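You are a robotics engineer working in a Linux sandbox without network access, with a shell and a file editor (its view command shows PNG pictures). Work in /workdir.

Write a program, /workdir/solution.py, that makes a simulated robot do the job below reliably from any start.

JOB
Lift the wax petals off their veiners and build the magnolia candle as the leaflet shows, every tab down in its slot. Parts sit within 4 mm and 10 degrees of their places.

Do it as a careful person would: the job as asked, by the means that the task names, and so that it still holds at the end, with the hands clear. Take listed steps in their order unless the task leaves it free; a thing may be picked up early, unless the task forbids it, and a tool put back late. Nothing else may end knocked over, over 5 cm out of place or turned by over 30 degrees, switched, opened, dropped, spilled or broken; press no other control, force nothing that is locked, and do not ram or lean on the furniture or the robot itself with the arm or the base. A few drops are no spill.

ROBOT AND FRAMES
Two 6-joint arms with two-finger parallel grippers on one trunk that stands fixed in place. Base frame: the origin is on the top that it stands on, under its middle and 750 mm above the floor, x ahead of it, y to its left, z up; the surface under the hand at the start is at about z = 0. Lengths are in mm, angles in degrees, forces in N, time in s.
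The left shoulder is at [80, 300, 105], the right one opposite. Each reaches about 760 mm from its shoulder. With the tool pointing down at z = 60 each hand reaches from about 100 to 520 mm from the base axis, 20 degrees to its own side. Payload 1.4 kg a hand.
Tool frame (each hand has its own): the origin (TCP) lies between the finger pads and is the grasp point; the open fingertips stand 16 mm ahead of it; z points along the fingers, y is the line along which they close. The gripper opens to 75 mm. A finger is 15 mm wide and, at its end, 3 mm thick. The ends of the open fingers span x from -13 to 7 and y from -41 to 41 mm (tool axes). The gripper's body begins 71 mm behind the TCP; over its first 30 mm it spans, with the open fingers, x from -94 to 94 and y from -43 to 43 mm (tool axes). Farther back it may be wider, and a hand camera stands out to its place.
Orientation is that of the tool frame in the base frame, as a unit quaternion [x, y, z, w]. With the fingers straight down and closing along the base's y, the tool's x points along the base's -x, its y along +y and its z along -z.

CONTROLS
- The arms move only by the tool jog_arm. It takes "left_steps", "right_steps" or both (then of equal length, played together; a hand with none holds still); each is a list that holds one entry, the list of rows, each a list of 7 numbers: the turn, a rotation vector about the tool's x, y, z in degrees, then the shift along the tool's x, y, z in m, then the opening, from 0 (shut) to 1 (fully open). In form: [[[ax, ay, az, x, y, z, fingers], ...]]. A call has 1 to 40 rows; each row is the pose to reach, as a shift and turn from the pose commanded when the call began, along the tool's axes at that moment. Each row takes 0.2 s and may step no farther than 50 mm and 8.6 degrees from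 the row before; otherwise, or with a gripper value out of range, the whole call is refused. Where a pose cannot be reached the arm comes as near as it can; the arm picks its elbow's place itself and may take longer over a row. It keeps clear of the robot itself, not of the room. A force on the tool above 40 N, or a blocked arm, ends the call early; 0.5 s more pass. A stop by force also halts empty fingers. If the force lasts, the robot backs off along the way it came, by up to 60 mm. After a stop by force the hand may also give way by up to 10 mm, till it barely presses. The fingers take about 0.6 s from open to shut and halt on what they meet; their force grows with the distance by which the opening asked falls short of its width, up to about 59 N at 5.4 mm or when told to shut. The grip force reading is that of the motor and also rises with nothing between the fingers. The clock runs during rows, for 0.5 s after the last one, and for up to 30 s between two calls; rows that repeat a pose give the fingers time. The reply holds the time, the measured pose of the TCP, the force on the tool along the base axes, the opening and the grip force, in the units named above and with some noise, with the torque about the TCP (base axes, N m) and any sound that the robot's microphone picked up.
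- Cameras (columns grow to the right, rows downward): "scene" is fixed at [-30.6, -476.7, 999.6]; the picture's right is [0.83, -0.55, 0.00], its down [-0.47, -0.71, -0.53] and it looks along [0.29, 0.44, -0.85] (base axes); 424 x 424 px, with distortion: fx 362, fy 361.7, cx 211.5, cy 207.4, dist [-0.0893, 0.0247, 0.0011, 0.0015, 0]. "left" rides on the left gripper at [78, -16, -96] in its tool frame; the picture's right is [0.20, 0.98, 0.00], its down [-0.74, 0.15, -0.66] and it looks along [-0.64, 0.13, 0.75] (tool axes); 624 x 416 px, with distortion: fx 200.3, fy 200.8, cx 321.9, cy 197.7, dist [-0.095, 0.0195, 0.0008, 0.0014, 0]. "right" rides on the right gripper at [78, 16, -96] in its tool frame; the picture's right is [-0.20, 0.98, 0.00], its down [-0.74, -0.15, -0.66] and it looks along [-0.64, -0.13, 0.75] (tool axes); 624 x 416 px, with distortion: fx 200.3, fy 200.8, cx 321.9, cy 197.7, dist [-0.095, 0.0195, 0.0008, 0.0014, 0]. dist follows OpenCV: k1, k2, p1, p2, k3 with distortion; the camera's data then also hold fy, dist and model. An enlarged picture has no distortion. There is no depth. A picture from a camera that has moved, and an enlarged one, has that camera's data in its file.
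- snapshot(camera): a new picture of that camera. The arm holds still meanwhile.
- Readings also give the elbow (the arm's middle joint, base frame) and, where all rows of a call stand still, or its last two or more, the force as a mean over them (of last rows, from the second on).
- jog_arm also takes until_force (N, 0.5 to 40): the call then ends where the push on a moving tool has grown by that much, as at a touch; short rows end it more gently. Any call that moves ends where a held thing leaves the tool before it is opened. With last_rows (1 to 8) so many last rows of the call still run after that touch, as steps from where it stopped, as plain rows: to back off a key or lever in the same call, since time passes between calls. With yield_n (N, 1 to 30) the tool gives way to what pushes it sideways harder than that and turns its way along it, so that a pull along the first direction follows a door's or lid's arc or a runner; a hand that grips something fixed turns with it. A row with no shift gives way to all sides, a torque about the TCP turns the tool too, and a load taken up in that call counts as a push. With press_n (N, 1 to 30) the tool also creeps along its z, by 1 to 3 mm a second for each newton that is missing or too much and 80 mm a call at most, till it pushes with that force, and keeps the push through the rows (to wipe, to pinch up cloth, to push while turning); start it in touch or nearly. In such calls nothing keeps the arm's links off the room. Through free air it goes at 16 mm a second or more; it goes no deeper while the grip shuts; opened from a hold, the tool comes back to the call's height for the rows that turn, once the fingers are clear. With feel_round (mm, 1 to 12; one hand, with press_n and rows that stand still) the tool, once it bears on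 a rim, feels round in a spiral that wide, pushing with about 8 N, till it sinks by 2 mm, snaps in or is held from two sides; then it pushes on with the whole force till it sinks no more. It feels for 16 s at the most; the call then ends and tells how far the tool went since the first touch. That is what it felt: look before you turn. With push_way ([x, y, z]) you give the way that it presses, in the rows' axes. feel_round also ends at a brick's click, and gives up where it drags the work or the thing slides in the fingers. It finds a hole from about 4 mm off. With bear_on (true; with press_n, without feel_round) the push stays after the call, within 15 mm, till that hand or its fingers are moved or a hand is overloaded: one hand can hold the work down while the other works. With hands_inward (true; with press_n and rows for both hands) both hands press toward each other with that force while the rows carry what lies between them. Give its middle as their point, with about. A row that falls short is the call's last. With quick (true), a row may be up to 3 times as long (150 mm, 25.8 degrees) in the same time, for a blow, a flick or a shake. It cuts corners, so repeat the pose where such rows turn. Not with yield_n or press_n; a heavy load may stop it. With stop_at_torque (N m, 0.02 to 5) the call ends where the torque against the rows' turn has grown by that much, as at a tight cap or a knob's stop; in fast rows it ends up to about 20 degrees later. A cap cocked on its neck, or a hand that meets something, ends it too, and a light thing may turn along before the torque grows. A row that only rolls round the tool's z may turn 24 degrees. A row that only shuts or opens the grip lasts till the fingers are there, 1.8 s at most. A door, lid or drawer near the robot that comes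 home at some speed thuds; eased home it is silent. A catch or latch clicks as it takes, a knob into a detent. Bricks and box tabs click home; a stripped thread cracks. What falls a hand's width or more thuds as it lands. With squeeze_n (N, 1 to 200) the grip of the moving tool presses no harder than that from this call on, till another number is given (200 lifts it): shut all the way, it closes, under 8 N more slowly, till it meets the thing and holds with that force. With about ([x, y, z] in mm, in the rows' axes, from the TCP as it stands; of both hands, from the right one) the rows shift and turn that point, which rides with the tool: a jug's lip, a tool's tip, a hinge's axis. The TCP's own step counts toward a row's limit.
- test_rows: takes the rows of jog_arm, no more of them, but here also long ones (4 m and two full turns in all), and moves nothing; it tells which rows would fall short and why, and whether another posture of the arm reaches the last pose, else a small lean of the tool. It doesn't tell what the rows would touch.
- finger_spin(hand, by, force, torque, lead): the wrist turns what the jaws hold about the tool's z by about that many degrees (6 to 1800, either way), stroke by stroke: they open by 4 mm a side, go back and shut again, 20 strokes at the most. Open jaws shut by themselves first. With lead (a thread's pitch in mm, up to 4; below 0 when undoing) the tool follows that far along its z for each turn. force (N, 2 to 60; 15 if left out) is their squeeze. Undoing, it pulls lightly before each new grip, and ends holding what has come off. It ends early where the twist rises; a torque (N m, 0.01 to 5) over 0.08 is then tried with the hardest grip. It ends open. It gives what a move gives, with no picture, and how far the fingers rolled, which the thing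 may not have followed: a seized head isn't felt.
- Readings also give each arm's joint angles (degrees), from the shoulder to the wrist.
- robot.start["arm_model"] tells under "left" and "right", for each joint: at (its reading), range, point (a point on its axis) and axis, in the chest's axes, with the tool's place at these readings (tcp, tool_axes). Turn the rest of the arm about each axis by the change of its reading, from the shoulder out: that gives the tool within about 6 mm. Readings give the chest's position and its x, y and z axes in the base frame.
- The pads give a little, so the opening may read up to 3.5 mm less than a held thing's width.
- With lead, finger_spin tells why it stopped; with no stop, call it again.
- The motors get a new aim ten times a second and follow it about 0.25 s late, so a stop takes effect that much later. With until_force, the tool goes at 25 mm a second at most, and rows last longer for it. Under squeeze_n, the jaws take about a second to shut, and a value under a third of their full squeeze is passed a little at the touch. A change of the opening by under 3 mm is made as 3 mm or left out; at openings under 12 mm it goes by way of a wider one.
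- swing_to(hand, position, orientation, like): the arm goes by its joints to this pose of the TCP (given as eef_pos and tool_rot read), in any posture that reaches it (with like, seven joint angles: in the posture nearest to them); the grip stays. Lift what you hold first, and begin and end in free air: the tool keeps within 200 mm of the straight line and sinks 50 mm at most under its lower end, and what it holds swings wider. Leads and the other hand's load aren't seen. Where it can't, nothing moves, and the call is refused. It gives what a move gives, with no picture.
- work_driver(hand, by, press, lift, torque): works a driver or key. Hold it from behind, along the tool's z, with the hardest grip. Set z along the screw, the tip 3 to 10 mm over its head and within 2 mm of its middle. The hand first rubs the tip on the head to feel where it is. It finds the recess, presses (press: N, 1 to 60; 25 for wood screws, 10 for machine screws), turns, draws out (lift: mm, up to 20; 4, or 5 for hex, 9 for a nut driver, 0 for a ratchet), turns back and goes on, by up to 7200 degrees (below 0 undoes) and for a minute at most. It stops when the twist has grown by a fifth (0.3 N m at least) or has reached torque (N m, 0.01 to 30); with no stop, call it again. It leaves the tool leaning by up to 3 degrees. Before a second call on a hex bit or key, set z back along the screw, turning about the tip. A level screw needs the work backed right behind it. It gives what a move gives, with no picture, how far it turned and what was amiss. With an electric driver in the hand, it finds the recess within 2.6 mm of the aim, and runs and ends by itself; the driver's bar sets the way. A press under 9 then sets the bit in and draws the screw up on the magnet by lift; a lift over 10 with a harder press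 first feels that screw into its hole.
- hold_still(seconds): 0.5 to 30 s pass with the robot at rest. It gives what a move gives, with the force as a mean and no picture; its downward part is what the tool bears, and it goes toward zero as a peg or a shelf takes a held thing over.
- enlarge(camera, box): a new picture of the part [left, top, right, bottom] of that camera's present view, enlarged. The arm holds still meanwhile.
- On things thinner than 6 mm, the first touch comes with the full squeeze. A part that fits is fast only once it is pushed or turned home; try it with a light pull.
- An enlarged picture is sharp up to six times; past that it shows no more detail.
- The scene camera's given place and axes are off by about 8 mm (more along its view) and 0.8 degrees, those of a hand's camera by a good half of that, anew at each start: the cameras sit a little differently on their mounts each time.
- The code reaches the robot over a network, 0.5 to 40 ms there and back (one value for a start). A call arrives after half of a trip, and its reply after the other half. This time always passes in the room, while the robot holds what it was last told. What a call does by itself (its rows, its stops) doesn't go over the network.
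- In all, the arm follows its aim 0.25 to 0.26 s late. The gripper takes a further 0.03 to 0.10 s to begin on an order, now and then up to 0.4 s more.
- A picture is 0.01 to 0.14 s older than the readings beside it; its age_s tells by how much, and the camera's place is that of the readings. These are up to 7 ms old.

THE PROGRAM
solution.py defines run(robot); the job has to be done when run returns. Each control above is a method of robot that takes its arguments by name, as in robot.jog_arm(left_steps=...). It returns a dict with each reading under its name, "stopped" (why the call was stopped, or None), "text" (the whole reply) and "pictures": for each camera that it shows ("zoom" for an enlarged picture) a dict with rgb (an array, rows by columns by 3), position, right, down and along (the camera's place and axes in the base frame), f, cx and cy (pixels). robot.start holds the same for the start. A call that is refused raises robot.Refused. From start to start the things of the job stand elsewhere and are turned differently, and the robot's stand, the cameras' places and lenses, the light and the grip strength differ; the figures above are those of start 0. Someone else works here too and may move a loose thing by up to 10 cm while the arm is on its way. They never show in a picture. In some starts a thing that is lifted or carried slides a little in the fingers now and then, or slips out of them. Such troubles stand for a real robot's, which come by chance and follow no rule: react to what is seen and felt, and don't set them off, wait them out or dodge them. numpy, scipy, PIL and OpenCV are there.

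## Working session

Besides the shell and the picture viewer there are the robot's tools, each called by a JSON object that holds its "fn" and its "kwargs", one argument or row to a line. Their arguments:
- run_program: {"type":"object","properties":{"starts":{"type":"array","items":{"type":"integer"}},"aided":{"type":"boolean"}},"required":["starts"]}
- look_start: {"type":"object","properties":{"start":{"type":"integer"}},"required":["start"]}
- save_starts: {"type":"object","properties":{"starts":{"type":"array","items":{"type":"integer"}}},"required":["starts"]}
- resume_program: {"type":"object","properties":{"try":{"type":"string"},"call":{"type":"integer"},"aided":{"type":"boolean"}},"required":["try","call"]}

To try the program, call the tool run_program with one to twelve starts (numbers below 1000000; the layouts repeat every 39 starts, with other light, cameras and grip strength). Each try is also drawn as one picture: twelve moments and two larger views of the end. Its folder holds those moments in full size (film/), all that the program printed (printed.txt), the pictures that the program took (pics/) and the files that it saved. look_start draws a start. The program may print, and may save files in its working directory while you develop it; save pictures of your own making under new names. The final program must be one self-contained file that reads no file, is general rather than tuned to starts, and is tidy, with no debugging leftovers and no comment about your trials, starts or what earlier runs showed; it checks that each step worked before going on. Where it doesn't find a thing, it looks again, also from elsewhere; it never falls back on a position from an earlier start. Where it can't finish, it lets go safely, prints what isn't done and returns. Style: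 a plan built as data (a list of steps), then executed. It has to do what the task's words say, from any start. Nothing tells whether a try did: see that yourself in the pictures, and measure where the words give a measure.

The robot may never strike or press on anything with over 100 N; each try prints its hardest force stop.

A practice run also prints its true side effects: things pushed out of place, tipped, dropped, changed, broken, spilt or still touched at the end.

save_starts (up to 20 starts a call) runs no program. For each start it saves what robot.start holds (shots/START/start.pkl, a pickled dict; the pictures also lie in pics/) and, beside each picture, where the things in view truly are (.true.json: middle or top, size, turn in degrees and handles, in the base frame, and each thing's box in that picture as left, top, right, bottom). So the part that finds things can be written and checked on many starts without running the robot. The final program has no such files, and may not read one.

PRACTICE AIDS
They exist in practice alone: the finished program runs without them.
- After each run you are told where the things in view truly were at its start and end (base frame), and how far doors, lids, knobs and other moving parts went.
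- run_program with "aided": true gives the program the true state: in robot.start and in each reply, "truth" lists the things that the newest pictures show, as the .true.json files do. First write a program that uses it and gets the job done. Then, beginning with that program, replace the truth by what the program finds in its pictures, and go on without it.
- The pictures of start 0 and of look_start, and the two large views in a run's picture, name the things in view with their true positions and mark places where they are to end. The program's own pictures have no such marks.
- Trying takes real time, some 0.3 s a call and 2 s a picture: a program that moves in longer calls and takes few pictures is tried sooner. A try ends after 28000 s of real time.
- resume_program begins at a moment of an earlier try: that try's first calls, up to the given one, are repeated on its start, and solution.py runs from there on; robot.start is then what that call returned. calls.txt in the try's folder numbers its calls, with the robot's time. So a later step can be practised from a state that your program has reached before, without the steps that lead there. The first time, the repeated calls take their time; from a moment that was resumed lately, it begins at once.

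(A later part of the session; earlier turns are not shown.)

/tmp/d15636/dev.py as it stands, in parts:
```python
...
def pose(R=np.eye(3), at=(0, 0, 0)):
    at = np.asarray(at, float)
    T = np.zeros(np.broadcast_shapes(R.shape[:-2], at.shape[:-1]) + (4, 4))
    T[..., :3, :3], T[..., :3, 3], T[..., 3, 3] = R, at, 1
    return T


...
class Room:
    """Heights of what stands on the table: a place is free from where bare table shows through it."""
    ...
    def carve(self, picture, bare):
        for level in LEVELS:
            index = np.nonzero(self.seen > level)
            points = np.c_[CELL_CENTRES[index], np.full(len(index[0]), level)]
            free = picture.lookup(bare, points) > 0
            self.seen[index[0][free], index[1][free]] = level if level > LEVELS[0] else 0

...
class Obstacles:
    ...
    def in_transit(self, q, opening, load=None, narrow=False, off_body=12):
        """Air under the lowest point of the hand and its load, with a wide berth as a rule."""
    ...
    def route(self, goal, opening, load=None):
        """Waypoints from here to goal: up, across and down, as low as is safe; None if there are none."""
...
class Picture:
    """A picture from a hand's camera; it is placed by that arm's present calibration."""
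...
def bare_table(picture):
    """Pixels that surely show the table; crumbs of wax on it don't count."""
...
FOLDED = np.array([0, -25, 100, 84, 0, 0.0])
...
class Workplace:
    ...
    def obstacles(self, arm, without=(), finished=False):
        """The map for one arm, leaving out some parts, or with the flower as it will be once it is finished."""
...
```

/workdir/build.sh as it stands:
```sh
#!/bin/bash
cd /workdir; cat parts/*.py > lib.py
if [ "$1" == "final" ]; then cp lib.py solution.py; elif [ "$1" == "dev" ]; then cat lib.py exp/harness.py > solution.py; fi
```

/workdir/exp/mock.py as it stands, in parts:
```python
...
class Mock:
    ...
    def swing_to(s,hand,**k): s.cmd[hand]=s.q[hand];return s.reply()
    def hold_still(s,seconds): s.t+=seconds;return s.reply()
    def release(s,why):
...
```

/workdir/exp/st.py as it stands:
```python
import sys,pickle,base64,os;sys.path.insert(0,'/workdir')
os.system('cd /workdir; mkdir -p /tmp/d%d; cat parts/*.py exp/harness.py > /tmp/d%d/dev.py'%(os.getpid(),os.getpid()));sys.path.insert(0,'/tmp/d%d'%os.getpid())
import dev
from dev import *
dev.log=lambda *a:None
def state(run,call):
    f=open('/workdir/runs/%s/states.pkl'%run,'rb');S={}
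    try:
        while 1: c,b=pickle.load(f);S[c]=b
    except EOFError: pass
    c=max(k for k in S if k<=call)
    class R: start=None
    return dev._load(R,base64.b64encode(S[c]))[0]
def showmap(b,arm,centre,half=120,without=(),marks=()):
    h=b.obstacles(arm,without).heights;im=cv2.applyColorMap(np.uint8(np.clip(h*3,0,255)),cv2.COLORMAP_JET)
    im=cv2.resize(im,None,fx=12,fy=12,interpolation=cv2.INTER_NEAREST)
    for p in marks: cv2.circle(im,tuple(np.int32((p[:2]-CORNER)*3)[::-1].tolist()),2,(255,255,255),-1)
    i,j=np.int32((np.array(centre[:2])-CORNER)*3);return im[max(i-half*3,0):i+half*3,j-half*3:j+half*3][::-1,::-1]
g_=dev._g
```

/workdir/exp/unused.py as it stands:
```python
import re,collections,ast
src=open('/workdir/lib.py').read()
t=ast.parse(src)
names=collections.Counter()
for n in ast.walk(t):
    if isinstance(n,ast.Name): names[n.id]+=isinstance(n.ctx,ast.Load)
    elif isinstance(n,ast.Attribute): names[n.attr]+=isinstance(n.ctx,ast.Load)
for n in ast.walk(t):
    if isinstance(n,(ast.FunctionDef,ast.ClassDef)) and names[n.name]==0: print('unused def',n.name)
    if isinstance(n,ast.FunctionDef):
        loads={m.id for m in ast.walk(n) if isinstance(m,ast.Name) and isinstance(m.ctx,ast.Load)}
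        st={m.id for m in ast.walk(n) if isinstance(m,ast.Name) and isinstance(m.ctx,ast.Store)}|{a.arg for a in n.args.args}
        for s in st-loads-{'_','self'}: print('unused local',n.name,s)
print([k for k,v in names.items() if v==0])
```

```bash
cd /workdir; ./build.sh final; awk 'length>120' solution.py; python3 exp/unused.py; ./build.sh dev; OMP_NUM_THREADS=1 timeout 500 python3 exp/mock.py s 3 2>&1 | tail -5
```

```text
unused def run
unused def __post_init__
['_']
    r=getattr(s.r,name)(**k);_S.pics+=name in("snapshot","enlarge")
      ~~~~~~~^^^^^^^^^^
AttributeError: 'Mock' object has no attribute 'test_rows'

3 sim 242 calls 164 pics 81 cpu 34 [285. 245.]
```

```bash
cd /workdir; sed -i "s/^    def hold_still(s,seconds)/    def test_rows(s,**k): return dict(text='')\n    def hold_still(s,seconds)/" exp/mock.py; OMP_NUM_THREADS=1 timeout 550 python3 exp/mock.py s 3 2>&1 | tail -5; cp -r parts src/parts_069
```

```text
    if _S.calls>LIMIT: raise RuntimeError('call limit')
                       ^^^^^^^^^^^^^^^^^^^^^^^^^^^^^^^^
RuntimeError: call limit

3 sim 2594 calls 1692 pics 667 cpu 389 [285. 245.]
```

{"fn": "run_program", "kwargs": {
  "starts": [107,108,109,110,111,112,113,114,115,116,117,118],
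  "aided": true
}}

```text
start 107: the program ran to its end; ended at 1303 s after 744 calls; force stops 0; side effects: none; picture: runs/069_start107/film.png
truly, at the start (base frame, mm): large white petal middle [464.0, 67.0, 2.0], turned -141.0 degrees; large white petal middle [147.0, 179.0, 2.0], turned -142.0 degrees; large white petal middle [248.0, 458.0, 3.0], turned 26.0 degrees; large white petal middle [375.0, 431.0, 2.0], turned 128.0 degrees; large white petal middle [495.0, 301.0, 27.0], turned 9.0 degrees; small pink petal middle [64.0, -125.0, 2.0], turned 121.0 degrees; small pink petal middle [448.0, -50.0, 2.0], turned -148.0 degrees; small pink petal middle [303.0, -407.0, 2.0], turned -57.0 degrees; small pink petal middle [163.0, -148.0, 2.0], turned 160.0 degrees; small pink petal middle [300.0, -44.0, 2.0], turned 119.0 degrees; yellow candle heart middle [197.0, -344.0, 26.0], turned 175.0 degrees; peg block middle [395.0, -325.0, 8.0], turned -90.0 degrees; small casting veiner middle [392.0, -240.0, 22.0], turned 0.0 degrees; large casting veiner middle [260.0, 417.0, 19.0], turned 37.0 degrees; small casting veiner middle [267.0, -295.0, 22.0], turned 0.0 degrees; small casting veiner middle [392.0, -155.0, 22.0], turned 0.0 degrees
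truly, at the end (base frame, mm): large white petal middle [385.0, 9.0, 39.0], turned -36.0 degrees; large white petal middle [273.0, 45.0, 39.0], turned 180.0 degrees; large white petal middle [316.0, 103.0, 39.0], turned 108.0 degrees; large white petal middle [385.0, 81.0, 39.0], turned 36.0 degrees; large white petal middle [316.0, -13.0, 39.0], turned -108.0 degrees; small pink petal middle [306.0, 24.0, 52.0], turned -144.0 degrees; small pink petal middle [371.0, 45.0, 52.0], turned 0.0 degrees; small pink petal middle [306.0, 66.0, 52.0], turned 144.0 degrees; small pink petal middle [346.0, 79.0, 52.0], turned 72.0 degrees; small pink petal middle [347.0, 11.0, 52.0], turned -72.0 degrees; yellow candle heart middle [335.0, 45.0, 50.0], turned -87.0 degrees; large casting veiner middle [261.0, 417.0, 19.0], turned 36.0 degrees; large casting veiner middle [274.0, 300.0, 19.0], turned 0.0 degrees; small casting veiner middle [267.0, -295.0, 22.0], turned 0.0 degrees; large casting veiner middle [274.0, 215.0, 19.0], turned 0.0 degrees; small casting veiner middle [267.0, -210.0, 22.0], turned 0.0 degrees
move any white petal out of the flower's way: the white petal isn't where it was
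The magnolia candle is built.

start 108: the program ran to its end; ended at 1327 s after 786 calls; force stops 0; side effects: none; picture: runs/069_start108/film.png
truly, at the start (base frame, mm): large white petal middle [348.0, 365.0, 2.0], turned 8.0 degrees; large white petal middle [187.0, 245.0, 2.0], turned -73.0 degrees; large white petal middle [468.0, 618.0, 2.0], turned -160.0 degrees; small pink petal middle [321.0, -186.0, 2.0], turned -85.0 degrees; small pink petal middle [113.0, 29.0, 2.0], turned 156.0 degrees; small pink petal middle [489.0, -123.0, 2.0], turned 167.0 degrees; small pink petal middle [394.0, 104.0, 2.0], turned -106.0 degrees; small pink petal middle [386.0, -240.0, 2.0], turned 85.0 degrees; yellow candle heart middle [175.0, -75.0, 26.0], turned -13.0 degrees; flower base middle [335.0, 245.0, 18.0], turned -90.0 degrees; large casting veiner middle [399.0, 445.0, 19.0], turned 0.0 degrees; leaflet middle [577.0, 191.0, 133.0], turned -95.0 degrees; peg block middle [395.0, -125.0, 8.0], turned -90.0 degrees; large casting veiner middle [210.0, 410.0, 19.0], turned -24.0 degrees; large casting veiner middle [399.0, 530.0, 19.0], turned 0.0 degrees; large casting veiner middle [274.0, 500.0, 19.0], turned 0.0 degrees
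truly, at the end (base frame, mm): large white petal middle [316.0, 303.0, 39.0], turned 108.0 degrees; large white petal middle [385.0, 281.0, 39.0], turned 36.0 degrees; large white petal middle [385.0, 209.0, 39.0], turned -36.0 degrees; large white petal middle [316.0, 186.0, 39.0], turned -108.0 degrees; large white petal middle [274.0, 245.0, 39.0], turned 180.0 degrees; small pink petal middle [371.0, 245.0, 52.0], turned 0.0 degrees; small pink petal middle [306.0, 224.0, 52.0], turned -144.0 degrees; small pink petal middle [346.0, 279.0, 52.0], turned 72.0 degrees; small pink petal middle [306.0, 266.0, 52.0], turned 144.0 degrees; small pink petal middle [347.0, 211.0, 52.0], turned -72.0 degrees; yellow candle heart middle [335.0, 245.0, 50.0], turned 48.0 degrees; large casting veiner middle [211.0, 410.0, 19.0], turned -23.0 degrees; large casting veiner middle [274.0, 500.0, 19.0], turned 0.0 degrees; large casting veiner middle [274.0, 585.0, 19.0], turned 0.0 degrees; small casting veiner middle [267.0, -95.0, 22.0], turned 0.0 degrees; large casting veiner middle [399.0, 445.0, 19.0], turned 0.0 degrees
seat white petal 5 of 5: the left arm stopped short: stopped in row 4 (left hand): the held thing left the tool; the commanded pose is now the measured one
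The magnolia candle is built.

start 109: the program ran to its end; ended at 1079 s after 640 calls; force stops 0; side effects: none; picture: runs/069_start109/film.png
truly, at the start (base frame, mm): large white petal middle [467.0, 228.0, 2.0], turned -17.0 degrees; large white petal middle [204.0, 224.0, 2.0], turned -88.0 degrees; large white petal middle [363.0, 558.0, 2.0], turned -78.0 degrees; large white petal middle [567.0, 469.0, 2.0], turned 168.0 degrees; small pink petal middle [86.0, 98.0, 2.0], turned 38.0 degrees; small pink petal middle [456.0, -305.0, 2.0], turned -12.0 degrees; small pink petal middle [258.0, -316.0, 2.0], turned -63.0 degrees; small pink petal middle [534.0, -179.0, 2.0], turned -2.0 degrees; small pink petal middle [456.0, 40.0, 2.0], turned -42.0 degrees; yellow candle heart middle [275.0, 47.0, 26.0], turned 150.0 degrees; large casting veiner middle [399.0, 345.0, 19.0], turned 0.0 degrees; peg block middle [395.0, -225.0, 8.0], turned -90.0 degrees; large casting veiner middle [274.0, 315.0, 19.0], turned 0.0 degrees; large casting veiner middle [399.0, 430.0, 19.0], turned 0.0 degrees; large casting veiner middle [274.0, 400.0, 19.0], turned 0.0 degrees; flower base middle [335.0, 145.0, 18.0], turned -90.0 degrees
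truly, at the end (base frame, mm): large white petal middle [385.0, 181.0, 39.0], turned 36.0 degrees; large white petal middle [385.0, 109.0, 39.0], turned -36.0 degrees; large white petal middle [273.0, 145.0, 39.0], turned 180.0 degrees; large white petal middle [316.0, 87.0, 39.0], turned -108.0 degrees; large white petal middle [316.0, 203.0, 39.0], turned 108.0 degrees; small pink petal middle [306.0, 166.0, 52.0], turned 144.0 degrees; small pink petal middle [371.0, 145.0, 52.0], turned 0.0 degrees; small pink petal middle [306.0, 124.0, 52.0], turned -144.0 degrees; small pink petal middle [346.0, 179.0, 52.0], turned 72.0 degrees; small pink petal middle [346.0, 111.0, 52.0], turned -72.0 degrees; yellow candle heart middle [335.0, 145.0, 50.0], turned 27.0 degrees; large casting veiner middle [274.0, 400.0, 19.0], turned 0.0 degrees; small casting veiner middle [267.0, -195.0, 22.0], turned 0.0 degrees; large casting veiner middle [274.0, 485.0, 19.0], turned 0.0 degrees; large casting veiner middle [274.0, 315.0, 19.0], turned 0.0 degrees; peg block middle [395.0, -225.0, 8.0], turned -90.0 degrees
The magnolia candle is built.

start 110: the program ran to its end; ended at 1670 s after 925 calls; force stops 0; side effects: none; picture: runs/069_start110/film.png
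truly, at the start (base frame, mm): large white petal middle [354.0, -15.0, 2.0], turned 0.0 degrees; large white petal middle [311.0, 489.0, 2.0], turned 32.0 degrees; large white petal middle [123.0, 452.0, 9.0], turned 31.0 degrees; large white petal middle [420.0, 215.0, 2.0], turned 4.0 degrees; large white petal middle [404.0, 128.0, 2.0], turned 146.0 degrees; small pink petal middle [259.0, -8.0, 2.0], turned 63.0 degrees; small pink petal middle [316.0, -351.0, 2.0], turned 48.0 degrees; small pink petal middle [443.0, -166.0, 2.0], turned 11.0 degrees; small pink petal middle [159.0, 137.0, 2.0], turned 25.0 degrees; small pink petal middle [22.0, -164.0, 2.0], turned -171.0 degrees; yellow candle heart middle [417.0, -102.0, 26.0], turned 59.0 degrees; large casting veiner middle [349.0, 295.0, 19.0], turned 0.0 degrees; peg block middle [345.0, -275.0, 8.0], turned -90.0 degrees; large casting veiner middle [349.0, 380.0, 19.0], turned 0.0 degrees; small casting veiner middle [342.0, -190.0, 22.0], turned 0.0 degrees; large casting veiner middle [224.0, 265.0, 19.0], turned 0.0 degrees
truly, at the end (base frame, mm): large white petal middle [335.0, 131.0, 39.0], turned 36.0 degrees; large white petal middle [335.0, 59.0, 39.0], turned -36.0 degrees; large white petal middle [266.0, 37.0, 39.0], turned -108.0 degrees; large white petal middle [266.0, 153.0, 39.0], turned 108.0 degrees; large white petal middle [223.0, 95.0, 39.0], turned -180.0 degrees; small pink petal middle [296.0, 61.0, 52.0], turned -72.0 degrees; small pink petal middle [256.0, 116.0, 52.0], turned 144.0 degrees; small pink petal middle [296.0, 129.0, 52.0], turned 72.0 degrees; small pink petal middle [256.0, 74.0, 52.0], turned -144.0 degrees; small pink petal middle [321.0, 95.0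, 52.0], turned 0.0 degrees; yellow candle heart middle [285.0, 95.0, 50.0], turned 21.0 degrees; large casting veiner middle [224.0, 350.0, 19.0], turned 0.0 degrees; large casting veiner middle [170.0, 473.0, 19.0], turned 21.0 degrees; small casting veiner middle [217.0, -245.0, 22.0], turned 0.0 degrees; large casting veiner middle [225.0, 266.0, 19.0], turned 2.0 degrees; large casting veiner middle [349.0, 380.0, 19.0], turned 0.0 degrees
move any pink petal out of the flower's way: the fingers missed the pink petal
move any white petal out of the flower's way: the left arm stopped short: stopped in row 9 (left hand): the held thing left the tool; the commanded pose is now the measured one
seat white petal 1 of 5: the left arm stopped short: stopped in row 9 (left hand): the held thing left the tool; the commanded pose is now the measured one
seat pink petal 3 of 5: the fingers missed the pink petal
seat pink petal 3 of 5: the right arm stopped short: stopped in row 6 (right hand): the held thing left the tool; the commanded pose is now the measured one
The magnolia candle is built.

start 111: the program ran to its end; ended at 1121 s after 659 calls; force stops 0; side effects: none; picture: runs/069_start111/film.png
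truly, at the start (base frame, mm): large white petal middle [172.0, 57.0, 2.0], turned -1.0 degrees; large white petal middle [409.0, 224.0, 2.0], turned -36.0 degrees; large white petal middle [425.0, 513.0, 2.0], turned 142.0 degrees; large white petal middle [435.0, 414.0, 2.0], turned -175.0 degrees; large white petal middle [345.0, 422.0, 27.0], turned -6.0 degrees; small pink petal middle [393.0, 40.0, 2.0], turned 62.0 degrees; small pink petal middle [236.0, -196.0, 23.0], turned 3.0 degrees; small pink petal middle [58.0, 57.0, 2.0], turned -137.0 degrees; small pink petal middle [524.0, -124.0, 2.0], turned 84.0 degrees; yellow candle heart middle [318.0, -300.0, 26.0], turned -140.0 degrees; large casting veiner middle [349.0, 345.0, 19.0], turned 0.0 degrees; peg block middle [345.0, -225.0, 8.0], turned -90.0 degrees; large casting veiner middle [336.0, 423.0, 19.0], turned -6.0 degrees; small casting veiner middle [342.0, -140.0, 22.0], turned 0.0 degrees; large casting veiner middle [224.0, 315.0, 19.0], turned 0.0 degrees; flower base middle [285.0, 145.0, 18.0], turned -90.0 degrees
truly, at the end (base frame, mm): large white petal middle [223.0, 145.0, 39.0], turned 180.0 degrees; large white petal middle [266.0, 204.0, 39.0], turned 108.0 degrees; large white petal middle [335.0, 109.0, 39.0], turned -36.0 degrees; large white petal middle [335.0, 181.0, 39.0], turned 36.0 degrees; large white petal middle [266.0, 87.0, 39.0], turned -108.0 degrees; small pink petal middle [256.0, 124.0, 52.0], turned -144.0 degrees; small pink petal middle [296.0, 111.0, 52.0], turned -72.0 degrees; small pink petal middle [256.0, 166.0, 52.0], turned 144.0 degrees; small pink petal middle [296.0, 179.0, 52.0], turned 72.0 degrees; small pink petal middle [321.0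, 145.0, 52.0], turned 0.0 degrees; yellow candle heart middle [285.0, 145.0, 50.0], turned -61.0 degrees; large casting veiner middle [224.0, 400.0, 19.0], turned 0.0 degrees; large casting veiner middle [224.0, 485.0, 19.0], turned 0.0 degrees; large casting veiner middle [224.0, 315.0, 19.0], turned 0.0 degrees; small casting veiner middle [248.0, -186.0, 22.0], turned -9.0 degrees; peg block middle [345.0, -225.0, 8.0], turned -90.0 degrees
The magnolia candle is built.

start 112: the program ran to its end; ended at 1182 s after 679 calls; force stops 0; side effects: none; picture: runs/069_start112/film.png
truly, at the start (base frame, mm): large white petal middle [473.0, 114.0, 2.0], turned -163.0 degrees; large white petal middle [224.0, 121.0, 2.0], turned 91.0 degrees; large white petal middle [365.0, 498.0, 2.0], turned 72.0 degrees; large white petal middle [90.0, 107.0, 2.0], turned 163.0 degrees; large white petal middle [499.0, 331.0, 2.0], turned -170.0 degrees; small pink petal middle [520.0, -250.0, 2.0], turned 117.0 degrees; small pink petal middle [152.0, -69.0, 2.0], turned -119.0 degrees; small pink petal middle [440.0, -428.0, 2.0], turned -87.0 degrees; small pink petal middle [465.0, -223.0, 2.0], turned 87.0 degrees; small pink petal middle [94.0, -91.0, 2.0], turned 35.0 degrees; yellow candle heart middle [373.0, -81.0, 26.0], turned -113.0 degrees; large casting veiner middle [399.0, 330.0, 19.0], turned 0.0 degrees; large casting veiner middle [399.0, 245.0, 19.0], turned 0.0 degrees; peg block middle [395.0, -325.0, 8.0], turned -90.0 degrees; small casting veiner middle [392.0, -240.0, 22.0], turned 0.0 degrees; large casting veiner middle [274.0, 300.0, 19.0], turned 0.0 degrees
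truly, at the end (base frame, mm): large white petal middle [385.0, 81.0, 39.0], turned 36.0 degrees; large white petal middle [316.0, 104.0, 39.0], turned 108.0 degrees; large white petal middle [385.0, 9.0, 39.0], turned -36.0 degrees; large white petal middle [273.0, 45.0, 39.0], turned 180.0 degrees; large white petal middle [316.0, -13.0, 39.0], turned -108.0 degrees; small pink petal middle [306.0, 24.0, 52.0], turned -144.0 degrees; small pink petal middle [371.0, 45.0, 52.0], turned 0.0 degrees; small pink petal middle [347.0, 79.0, 52.0], turned 72.0 degrees; small pink petal middle [306.0, 66.0, 52.0], turned 144.0 degrees; small pink petal middle [347.0, 11.0, 52.0], turned -72.0 degrees; yellow candle heart middle [335.0, 45.0, 50.0], turned 106.0 degrees; large casting veiner middle [274.0, 385.0, 19.0], turned 0.0 degrees; small casting veiner middle [267.0, -295.0, 22.0], turned 0.0 degrees; large casting veiner middle [274.0, 300.0, 19.0], turned 0.0 degrees; small casting veiner middle [267.0, -210.0, 22.0], turned 0.0 degrees; peg block middle [395.0, -325.0, 8.0], turned -90.0 degrees
seat pink petal 4 of 5: the pink petal isn't where it was
The magnolia candle is built.

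start 113: the program ran to its end; ended at 1204 s after 718 calls; force stops 0; side effects: none; picture: runs/069_start113/film.png
truly, at the start (base frame, mm): large white petal middle [331.0, -37.0, 27.0], turned -6.0 degrees; large white petal middle [119.0, 45.0, 2.0], turned -97.0 degrees; large white petal middle [288.0, 267.0, 2.0], turned -10.0 degrees; large white petal middle [470.0, 51.0, 2.0], turned 121.0 degrees; large white petal middle [547.0, 160.0, 2.0], turned 162.0 degrees; small pink petal middle [167.0, -90.0, 2.0], turned -63.0 degrees; small pink petal middle [261.0, -628.0, 2.0], turned -58.0 degrees; small pink petal middle [130.0, -428.0, 2.0], turned -61.0 degrees; small pink petal middle [176.0, -151.0, 2.0], turned 12.0 degrees; small pink petal middle [441.0, -286.0, 2.0], turned 151.0 degrees; yellow candle heart middle [370.0, -289.0, 26.0], turned -52.0 degrees; small casting veiner middle [392.0, -355.0, 22.0], turned 0.0 degrees; small casting veiner middle [267.0, -325.0, 22.0], turned 0.0 degrees; small casting veiner middle [392.0, -440.0, 22.0], turned 0.0 degrees; flower base middle [335.0, -155.0, 18.0], turned -90.0 degrees; large casting veiner middle [274.0, 185.0, 19.0], turned 0.0 degrees
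truly, at the end (base frame, mm): large white petal middle [385.0, -191.0, 39.0], turned -36.0 degrees; large white petal middle [316.0, -97.0, 39.0], turned 108.0 degrees; large white petal middle [316.0, -213.0, 39.0], turned -108.0 degrees; large white petal middle [385.0, -119.0, 39.0], turned 36.0 degrees; large white petal middle [274.0, -155.0, 39.0], turned -180.0 degrees; small pink petal middle [306.0, -176.0, 52.0], turned -144.0 degrees; small pink petal middle [346.0, -190.0, 52.0], turned -72.0 degrees; small pink petal middle [346.0, -121.0, 52.0], turned 72.0 degrees; small pink petal middle [371.0, -156.0, 52.0], turned 0.0 degrees; small pink petal middle [306.0, -134.0, 52.0], turned 144.0 degrees; yellow candle heart middle [335.0, -155.0, 50.0], turned -31.0 degrees; small casting veiner middle [267.0, -410.0, 22.0], turned 0.0 degrees; small casting veiner middle [267.0, -325.0, 22.0], turned 0.0 degrees; small casting veiner middle [267.0, -495.0, 22.0], turned 0.0 degrees; large casting veiner middle [274.0, 185.0, 19.0], turned 0.0 degrees; small casting veiner middle [392.0, -440.0, 22.0], turned 0.0 degrees
seat pink petal 5 of 5: the pink petal isn't where it was
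The magnolia candle is built.

start 114: the program ran to its end; ended at 1337 s after 797 calls; force stops 0; side effects: none; picture: runs/069_start114/film.png
truly, at the start (base frame, mm): large white petal middle [183.0, -236.0, 2.0], turned -116.0 degrees; large white petal middle [101.0, 120.0, 2.0], turned 96.0 degrees; large white petal middle [229.0, 286.0, 2.0], turned -91.0 degrees; large white petal middle [459.0, -40.0, 2.0], turned -21.0 degrees; large white petal middle [518.0, 199.0, 2.0], turned -80.0 degrees; small pink petal middle [278.0, -253.0, 2.0], turned 128.0 degrees; small pink petal middle [443.0, -278.0, 2.0], turned -62.0 degrees; small pink petal middle [506.0, -373.0, 3.0], turned 4.0 degrees; small pink petal middle [380.0, -31.0, 2.0], turned 21.0 degrees; small pink petal middle [467.0, -474.0, 2.0], turned 86.0 degrees; yellow candle heart middle [346.0, -299.0, 26.0], turned 152.0 degrees; small casting veiner middle [392.0, -355.0, 22.0], turned 0.0 degrees; small casting veiner middle [267.0, -325.0, 22.0], turned 0.0 degrees; small casting veiner middle [392.0, -440.0, 22.0], turned 0.0 degrees; flower base middle [335.0, -155.0, 18.0], turned -90.0 degrees; large casting veiner middle [274.0, 185.0, 19.0], turned 0.0 degrees
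truly, at the end (base frame, mm): large white petal middle [316.0, -97.0, 39.0], turned 108.0 degrees; large white petal middle [316.0, -213.0, 39.0], turned -108.0 degrees; large white petal middle [385.0, -191.0, 39.0], turned -36.0 degrees; large white petal middle [385.0, -119.0, 39.0], turned 36.0 degrees; large white petal middle [274.0, -155.0, 39.0], turned -180.0 degrees; small pink petal middle [306.0, -176.0, 52.0], turned -144.0 degrees; small pink petal middle [306.0, -134.0, 52.0], turned 144.0 degrees; small pink petal middle [371.0, -155.0, 52.0], turned 0.0 degrees; small pink petal middle [346.0, -121.0, 52.0], turned 72.0 degrees; small pink petal middle [346.0, -189.0, 52.0], turned -72.0 degrees; yellow candle heart middle [335.0, -155.0, 50.0], turned 173.0 degrees; small casting veiner middle [267.0, -410.0, 22.0], turned 0.0 degrees; small casting veiner middle [267.0, -495.0, 22.0], turned 0.0 degrees; small casting veiner middle [267.0, -325.0, 22.0], turned 0.0 degrees; large casting veiner middle [274.0, 185.0, 19.0], turned 0.0 degrees; small casting veiner middle [392.0, -440.0, 22.0], turned 0.0 degrees
The magnolia candle is built.

start 115: the program ran to its end; ended at 1158 s after 684 calls; force stops 0; side effects: none; picture: runs/069_start115/film.png
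truly, at the start (base frame, mm): large white petal middle [284.0, 15.0, 27.0], turned 0.0 degrees; large white petal middle [174.0, -92.0, 2.0], turned -66.0 degrees; large white petal middle [182.0, 82.0, 2.0], turned -30.0 degrees; large white petal middle [377.0, -30.0, 2.0], turned 134.0 degrees; large white petal middle [509.0, 156.0, 2.0], turned 106.0 degrees; small pink petal middle [352.0, -289.0, 2.0], turned -11.0 degrees; small pink petal middle [124.0, -469.0, 2.0], turned 122.0 degrees; small pink petal middle [246.0, -255.0, 2.0], turned 4.0 degrees; small pink petal middle [476.0, -79.0, 2.0], turned 0.0 degrees; small pink petal middle [477.0, -209.0, 2.0], turned 44.0 degrees; yellow candle heart middle [469.0, -484.0, 26.0], turned -165.0 degrees; small casting veiner middle [392.0, -355.0, 22.0], turned 0.0 degrees; small casting veiner middle [267.0, -325.0, 22.0], turned 0.0 degrees; small casting veiner middle [392.0, -440.0, 22.0], turned 0.0 degrees; flower base middle [335.0, -155.0, 18.0], turned -90.0 degrees; large casting veiner middle [274.0, 185.0, 19.0], turned 0.0 degrees
truly, at the end (base frame, mm): large white petal middle [385.0, -191.0, 39.0], turned -36.0 degrees; large white petal middle [385.0, -119.0, 39.0], turned 36.0 degrees; large white petal middle [316.0, -97.0, 39.0], turned 108.0 degrees; large white petal middle [316.0, -214.0, 39.0], turned -108.0 degrees; large white petal middle [274.0, -155.0, 39.0], turned -180.0 degrees; small pink petal middle [346.0, -189.0, 52.0], turned -72.0 degrees; small pink petal middle [346.0, -121.0, 52.0], turned 72.0 degrees; small pink petal middle [306.0, -176.0, 52.0], turned -144.0 degrees; small pink petal middle [371.0, -155.0, 52.0], turned 0.0 degrees; small pink petal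 middle [306.0, -134.0, 52.0], turned 144.0 degrees; yellow candle heart middle [335.0, -155.0, 50.0], turned 94.0 degrees; small casting veiner middle [267.0, -410.0, 22.0], turned 0.0 degrees; large casting veiner middle [274.0, 185.0, 19.0], turned 0.0 degrees; small casting veiner middle [267.0, -495.0, 22.0], turned 0.0 degrees; small casting veiner middle [267.0, -325.0, 22.0], turned 0.0 degrees; large casting veiner middle [274.0, 100.0, 19.0], turned 0.0 degrees
The magnolia candle is built.

start 116: the program ran to its end; ended at 1221 s after 743 calls; force stops 0; side effects: none; picture: runs/069_start116/film.png
truly, at the start (base frame, mm): large white petal middle [182.0, -22.0, 2.0], turned -99.0 degrees; large white petal middle [115.0, 177.0, 2.0], turned -179.0 degrees; large white petal middle [489.0, 334.0, 2.0], turned 125.0 degrees; large white petal middle [322.0, 376.0, 2.0], turned 109.0 degrees; large white petal middle [123.0, 74.0, 2.0], turned 12.0 degrees; small pink petal middle [73.0, -74.0, 2.0], turned -165.0 degrees; small pink petal middle [508.0, -376.0, 2.0], turned -137.0 degrees; small pink petal middle [139.0, -192.0, 2.0], turned 112.0 degrees; small pink petal middle [380.0, 69.0, 2.0], turned 102.0 degrees; small pink petal middle [348.0, -160.0, 2.0], turned 74.0 degrees; small casting veiner middle [392.0, -255.0, 22.0], turned 0.0 degrees; small casting veiner middle [392.0, -340.0, 22.0], turned 0.0 degrees; large casting veiner middle [399.0, 230.0, 19.0], turned 0.0 degrees; large casting veiner middle [274.0, 285.0, 19.0], turned 0.0 degrees; small casting veiner middle [267.0, -310.0, 22.0], turned 0.0 degrees; peg block middle [395.0, -425.0, 8.0], turned -90.0 degrees
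truly, at the end (base frame, mm): large white petal middle [385.0, -91.0, 39.0], turned -36.0 degrees; large white petal middle [274.0, -55.0, 39.0], turned -180.0 degrees; large white petal middle [316.0, 3.0, 39.0], turned 108.0 degrees; large white petal middle [316.0, -113.0, 39.0], turned -108.0 degrees; large white petal middle [385.0, -19.0, 39.0], turned 36.0 degrees; small pink petal middle [347.0, -89.0, 52.0], turned -72.0 degrees; small pink petal middle [306.0, -34.0, 52.0], turned 144.0 degrees; small pink petal middle [371.0, -55.0, 52.0], turned 0.0 degrees; small pink petal middle [306.0, -76.0, 52.0], turned -144.0 degrees; small pink petal middle [346.0, -21.0, 52.0], turned 72.0 degrees; yellow candle heart middle [335.0, -55.0, 50.0], turned -21.0 degrees; small casting veiner middle [267.0, -395.0, 22.0], turned 0.0 degrees; small casting veiner middle [267.0, -310.0, 22.0], turned 0.0 degrees; large casting veiner middle [274.0, 285.0, 19.0], turned 0.0 degrees; small casting veiner middle [267.0, -225.0, 22.0], turned 0.0 degrees; peg block middle [395.0, -425.0, 8.0], turned -90.0 degrees
The magnolia candle is built.

start 117: the program ran to its end; ended at 104 s after 58 calls; force stops 0; side effects: none; picture: runs/069_start117/film.png
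truly, at the start (base frame, mm): large white petal middle [193.0, 114.0, 2.0], turned 24.0 degrees; large white petal middle [171.0, 290.0, 5.0], turned 96.0 degrees; large white petal middle [296.0, 485.0, 2.0], turned -126.0 degrees; large white petal middle [479.0, 293.0, 2.0], turned 84.0 degrees; large white petal middle [463.0, 111.0, 2.0], turned 150.0 degrees; small pink petal middle [456.0, -45.0, 2.0], turned -165.0 degrees; small pink petal middle [242.0, 24.0, 2.0], turned 12.0 degrees; small pink petal middle [253.0, -343.0, 2.0], turned 84.0 degrees; small pink petal middle [338.0, -51.0, 2.0], turned 81.0 degrees; small pink petal middle [153.0, -120.0, 2.0], turned 80.0 degrees; yellow candle heart middle [501.0, -409.0, 26.0], turned 30.0 degrees; peg block middle [395.0, -325.0, 8.0], turned -90.0 degrees; large casting veiner middle [399.0, 330.0, 19.0], turned 0.0 degrees; large casting veiner middle [399.0, 245.0, 19.0], turned 0.0 degrees; small casting veiner middle [392.0, -240.0, 22.0], turned 0.0 degrees; small casting veiner middle [267.0, -295.0, 22.0], turned 0.0 degrees
truly, at the end (base frame, mm): large white petal middle [193.0, 114.0, 2.0], turned 24.0 degrees; large white petal middle [171.0, 290.0, 5.0], turned 96.0 degrees; large white petal middle [296.0, 485.0, 2.0], turned -126.0 degrees; large white petal middle [479.0, 293.0, 2.0], turned 84.0 degrees; large white petal middle [463.0, 111.0, 2.0], turned 150.0 degrees; small pink petal middle [456.0, -45.0, 2.0], turned -165.0 degrees; small pink petal middle [242.0, 24.0, 2.0], turned 12.0 degrees; small pink petal middle [253.0, -343.0, 2.0], turned 84.0 degrees; small pink petal middle [338.0, -51.0, 2.0], turned 81.0 degrees; small pink petal middle [153.0, -120.0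, 2.0], turned 80.0 degrees; yellow candle heart middle [501.0, -409.0, 26.0], turned 30.0 degrees; small casting veiner middle [267.0, -295.0, 22.0], turned 0.0 degrees; large casting veiner middle [274.0, 215.0, 19.0], turned 0.0 degrees; small casting veiner middle [267.0, -210.0, 22.0], turned 0.0 degrees; large casting veiner middle [214.0, 299.0, 19.0], turned -12.0 degrees; large casting veiner middle [399.0, 245.0, 19.0], turned 0.0 degrees
calibrate the farther arm: there is no free way for the left arm
calibrate the farther arm: there is no free way for the left arm
calibrate the farther arm: there is no free way for the left arm
put down what is held and take the hands clear: there is no free way for the left arm
put down what is held and take the hands clear: there is no free way for the left arm
put down what is held and take the hands clear: there is no free way for the left arm
put down what is held and take the hands clear: there is no free way for the left arm
put down what is held and take the hands clear: there is no free way for the left arm
Not done: calibrate the farther arm; survey the farther arm's side; survey the nearer arm's side; move any pink petal out of the flower's way; move any heart out of the flower's way; move any white petal out of the flower's way; seat white petal 1 of 5; seat white petal 2 of 5; seat white petal 3 of 5; seat white petal 4 of 5; seat white petal 5 of 5; check the white petals; seat heart 1 of 1; seat pink petal 1 of 5; seat pink petal 2 of 5; seat pink petal 3 of 5; seat pink petal 4 of 5; seat pink petal 5 of 5; check the whole flower; put down what is held and take the hands clear

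start 118: the program ran to its end; ended at 1438 s after 817 calls; force stops 0; side effects: none; picture: runs/069_start118/film.png
truly, at the start (base frame, mm): large white petal middle [168.0, 114.0, 2.0], turned 175.0 degrees; large white petal middle [139.0, 198.0, 2.0], turned 155.0 degrees; large white petal middle [168.0, 401.0, 2.0], turned 38.0 degrees; large white petal middle [480.0, 334.0, 2.0], turned 89.0 degrees; large white petal middle [452.0, 145.0, 2.0], turned 121.0 degrees; small pink petal middle [223.0, -61.0, 2.0], turned -167.0 degrees; small pink petal middle [231.0, 15.0, 2.0], turned -96.0 degrees; small pink petal middle [131.0, -182.0, 2.0], turned -81.0 degrees; small pink petal middle [409.0, -66.0, 2.0], turned 20.0 degrees; small pink petal middle [463.0, -398.0, 2.0], turned -65.0 degrees; yellow candle heart middle [253.0, -378.0, 26.0], turned -134.0 degrees; large casting veiner middle [399.0, 330.0, 19.0], turned 0.0 degrees; large casting veiner middle [399.0, 245.0, 19.0], turned 0.0 degrees; peg block middle [395.0, -325.0, 8.0], turned -90.0 degrees; small casting veiner middle [392.0, -240.0, 22.0], turned 0.0 degrees; large casting veiner middle [274.0, 300.0, 19.0], turned 0.0 degrees
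truly, at the end (base frame, mm): large white petal middle [385.0, 81.0, 39.0], turned 36.0 degrees; large white petal middle [385.0, 9.0, 39.0], turned -36.0 degrees; large white petal middle [316.0, -13.0, 39.0], turned -108.0 degrees; large white petal middle [316.0, 103.0, 39.0], turned 108.0 degrees; large white petal middle [273.0, 45.0, 39.0], turned -180.0 degrees; small pink petal middle [306.0, 66.0, 52.0], turned 144.0 degrees; small pink petal middle [346.0, 11.0, 52.0], turned -72.0 degrees; small pink petal middle [371.0, 45.0, 52.0], turned 0.0 degrees; small pink petal middle [346.0, 79.0, 52.0], turned 72.0 degrees; small pink petal middle [306.0, 24.0, 52.0], turned -144.0 degrees; yellow candle heart middle [335.0, 45.0, 50.0], turned 46.0 degrees; large casting veiner middle [274.0, 385.0, 19.0], turned 0.0 degrees; small casting veiner middle [267.0, -295.0, 22.0], turned 0.0 degrees; large casting veiner middle [274.0, 300.0, 19.0], turned 0.0 degrees; small casting veiner middle [267.0, -210.0, 22.0], turned 0.0 degrees; large casting veiner middle [274.0, 215.0, 19.0], turned 0.0 degrees
seat white petal 3 of 5: the left arm stopped short: stopped in row 9 (left hand): the held thing left the tool; the commanded pose is now the measured one
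seat white petal 3 of 5: the left arm stopped short: stopped in row 9 (left hand): the held thing left the tool; the commanded pose is now the measured one
seat pink petal 3 of 5: the right arm stopped short: stopped in row 7 (right hand): the held thing left the tool; the commanded pose is now the measured one
seat pink petal 4 of 5: the right arm stopped short: None
The magnolia candle is built.
```

```bash
cd /workdir; cat runs/069_start117/log.txt | cut -c1-200; cat runs/069_start117/calls.txt | tail -32 | tr '\n' ';'; ls runs/069_start117
```

```text
[9 11s] sight_base -> left True [-14.   7.  84.  71. -22. -75.] [332.82  39.51] -0.54 [ 0.   -0.37 -0.25  0.81 -1.54 -0.81]
[11 16s] sight_base -> left True [-42.   5.  92.  56.   1.   2.] [331.29  37.27] -1.62 [-0.    0.45 -0.33  0.48 -2.37  0.23]
[17 25s] sight_base -> left True [   3.  -18.  136.   44.  -50. -110.] [330.34  38.31] -1.55 [ 0.    0.36 -0.    0.27 -2.57  0.32]
[21 38s] sight_base -> left True [-85. -17. 127.  36.  42. 107.] [328.58  37.59] -1.64 [-0.    0.04  0.49  0.12 -2.85  0.26]
[26 43s] sight_base -> left True [-42. -25. 136.  19. -12. 102.] [329.02  37.74] -1.53 [-0.    0.04  0.43  0.22 -2.82  0.28]
[30 54s] sight_base -> left True [  6.  22.  91.  83. -39. -56.] [328.7   37.68] -1.49 [ 0.    0.03  0.46  0.17 -2.86  0.26]
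[37 67s] sight_base -> left True [-87.  28.  83.  72.  52.  83.] [329.08  37.28] -1.43 [ 0.    0.09  0.54 -0.06 -2.87  0.2 ]
[41 78s] sight_base -> left True [-58. -20. 130.  25.  36. -91.] [329.53  37.27] -1.35 [ 0.    0.15  0.5  -0.09 -2.85  0.15]
[43 81s] sight_base -> left True [-56.  34.  59.  79.  28. -72.] [329.87  37.36] -1.30 [ 0.    0.18  0.49 -0.13 -2.83  0.08]
[43 81s] PRINT calibrate the farther arm: there is no free way for the left arm
[43 81s] back_off 74.90
[46 87s]  EDGE [-29.86  50.74  11.77]
[46 87s] PRINT calibrate the farther arm: there is no free way for the left arm
[46 87s] back_off 74.90
[48 90s]  EDGE [-59.34   1.59  10.87]
[48 90s] PRINT calibrate the farther arm: there is no free way for the left arm
[50 92s] EDGE [-0.06 29.12 11.83]
[50 92s] PRINT put down what is held and take the hands clear: there is no free way for the left arm
[50 92s] back_off 74.90
[52 96s]  EDGE [ 0.06 59.11 12.62]
[52 96s] PRINT put down what is held and take the hands clear: there is no free way for the left arm
[52 96s] back_off 74.90
[54 98s]  EDGE [ 1.07 29.32 12.25]
[54 98s] PRINT put down what is held and take the hands clear: there is no free way for the left arm
[54 98s] back_off 74.90
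[56 101s]  EDGE [29.57 52.12 10.99]
[56 101s] PRINT put down what is held and take the hands clear: there is no free way for the left arm
[56 101s] back_off 74.90
[58 104s]  EDGE [13.69 26.58  9.77]
[58 104s] PRINT put down what is held and take the hands clear: there is no free way for the left arm
[58 104s] PRINT Not done: calibrate the farther arm; survey the farther arm's side; survey the nearer arm's side; move any pink petal out of the flower's way; move any heart out of the flower's way; m
[58 104s] END cpu 5 pics 18
27 48.4 s jog_arm;28 53.1 s jog_arm;29 53.9 s jog_arm;30 53.9 s enlarge;31 55.8 s jog_arm;32 55.9 s enlarge;33 56.0 s snapshot;34 60.8 s jog_arm;35 65.5 s jog_arm;36 67.4 s jog_arm;37 67.5 s enlarge;38 72.5 s jog_arm;39 77.2 s jog_arm;40 77.9 s jog_arm;41 78.0 s enlarge;42 81.4 s jog_arm;43 81.4 s enlarge;44 84.0 s jog_arm;45 84.0 s test_rows;46 87.1 s jog_arm;47 87.3 s test_rows;48 90.2 s jog_arm;49 90.4 s test_rows;50 92.5 s jog_arm;51 92.7 s test_rows;52 95.8 s jog_arm;53 96.0 s test_rows;54 98.2 s jog_arm;55 98.4 s test_rows;56 101.3 s jog_arm;57 101.5 s test_rows;58 103.6 s jog_arm;calls.txt
film
film.png
log.txt
pics
printed.txt
shots.pkl
solution.py
```

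View /workdir/runs/069_start117/film.png

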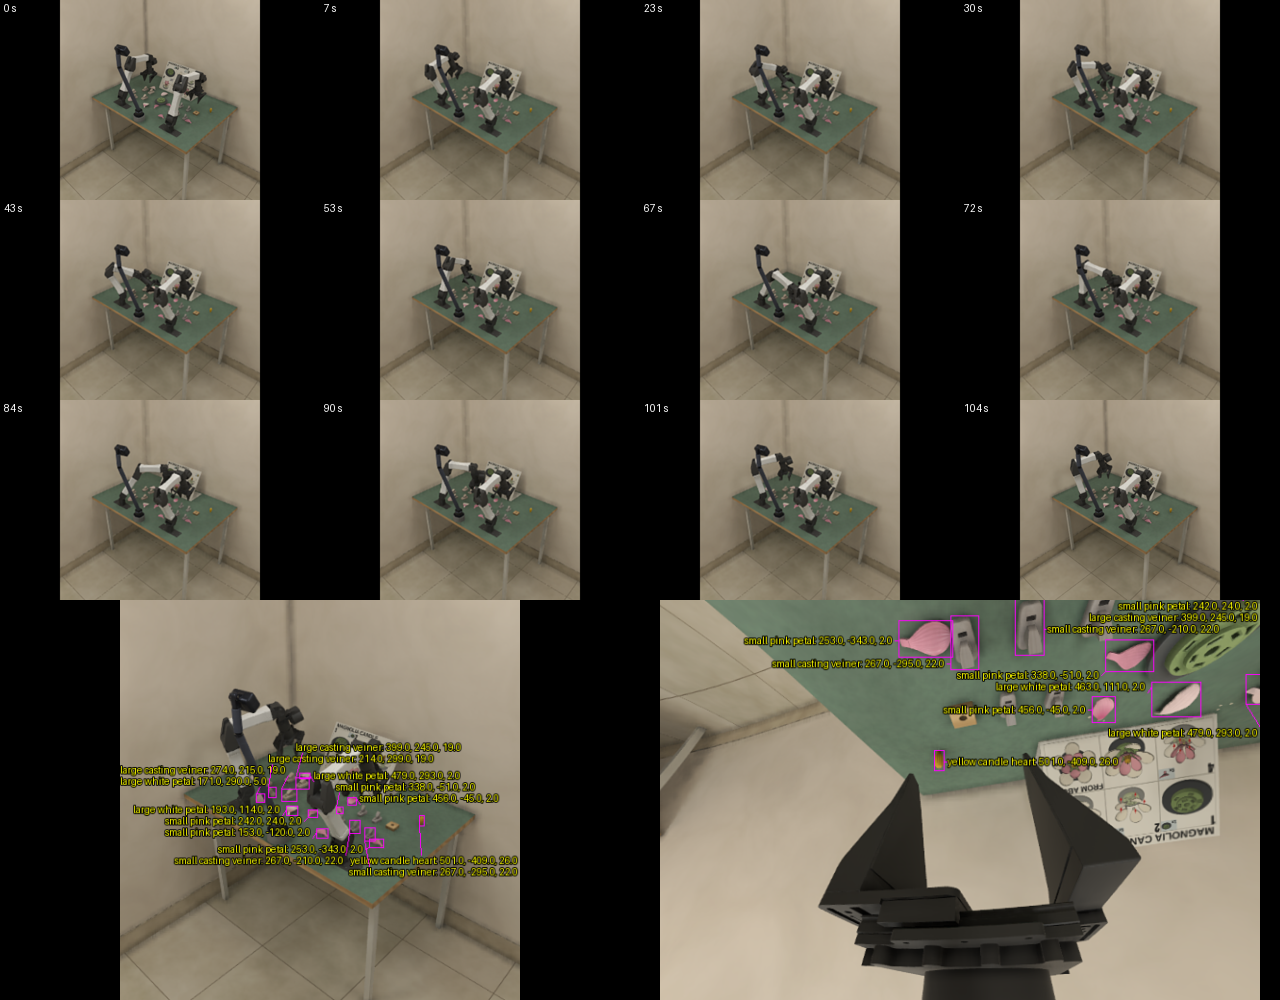

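```bash
cd /workdir/exp; ls ../runs/069_start117/pics | tr '\n' ' '; cat > q25.py <<'E'
from st import *
import json,glob
P=builtins.print
run='069_start117'
def load(f):
    d=json.load(open(f[:-3]+'json'));d['rgb']=cv2.imread(f)[:,:,::-1].copy();return d
b=state('069_start118',150);b.boxed_in=False;b.parts=[];b.room=Room();b.parking={a:FOLDED for a in b.arms}
arm=b.arm=next(a for a in b.arms if a.name=='left')
f=open('/workdir/runs/%s/shots.pkl'%run,'rb');S=[]
try:
    while 1:S.append(pickle.load(f))
except EOFError:pass
arm.offsets=S[-1]['offsets'];arm.nominal_mount=S[-1]['mount'];arm.mount_error=np.zeros(6);arm.balance=S[-1]['balance'];b.base=pose(at=[330,37,0])
fs=sorted(glob.glob('/workdir/runs/%s/pics/*_left.png'%run))[-3:]
for f,s in zip(fs,[s for s in S if s['fits'][0]['body'][0][0]=='fingers']):
    arm.q=s['q'];arm.width=s['width'];p=Picture(arm,load(f));b.room.carve(p,bare_table(p))
arm.q=S[-1]['q'];arm.width=75
if __name__=="__main__":
    ob=b.obstacles(arm)
    post=FOLDED+np.outer(np.arange(-20,45,4),[1,0,0,0,0,0]);P(ob.in_transit(post,75).round(),ob.in_transit(post,75,None,True).round())
    for g in (0,20,40): P(g,ob.route(FOLDED+[g,0,0,0,0,0],75))
    h=ob.heights;cv2.imwrite('/workdir/v/m.png',cv2.resize(cv2.applyColorMap(np.uint8(np.clip(h*2,0,255)),cv2.COLORMAP_JET)[::-1,::-1],None,fx=2,fy=2,interpolation=0))
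E
python3 q25.py
```

```text
000_left.json 000_left.png 000_right.json 000_right.png 000_scene.json 000_scene.png 002_left.json 002_left.png 005_right.json 005_right.png 009_left.json 009_left.png 010_zoom.json 010_zoom.png 013_zoom.json 013_zoom.png 015_zoom.json 015_zoom.png 016_left.json 016_left.png 020_zoom.json 020_zoom.png 026_zoom.json 026_zoom.png 028_zoom.json 028_zoom.png 029_left.json 029_left.png 032_zoom.json 032_zoom.png 037_zoom.json 037_zoom.png 039_zoom.json 039_zoom.png 040_left.json 040_left.png 046_zoom.json 046_zoom.png 052_zoom.json 052_zoom.png 054_zoom.json 054_zoom.png [ 110.  110.  110.  110.  110.  110.  110.  110.  114. -700.  114.  114.  114.  114.  130.  130. -694.] [110. 110. 110. 110. 110. 110. 114. 114. 114. 114. 114. 114. 114. 134. 139. 139. 139.]
0 [array([-55.72,  33.82,  59.  ,  79.08,  27.99, -72.4 ]), array([  0., -25., 100.,  84.,   0.,   0.]), array([  0., -25., 100.,  84.,   0.,   0.])]
20 [array([-55.72,  33.82,  59.  ,  79.08,  27.99, -72.4 ]), array([ 20., -25., 100.,  84.,   0.,   0.]), array([ 20., -25., 100.,  84.,   0.,   0.])]
40 None
```

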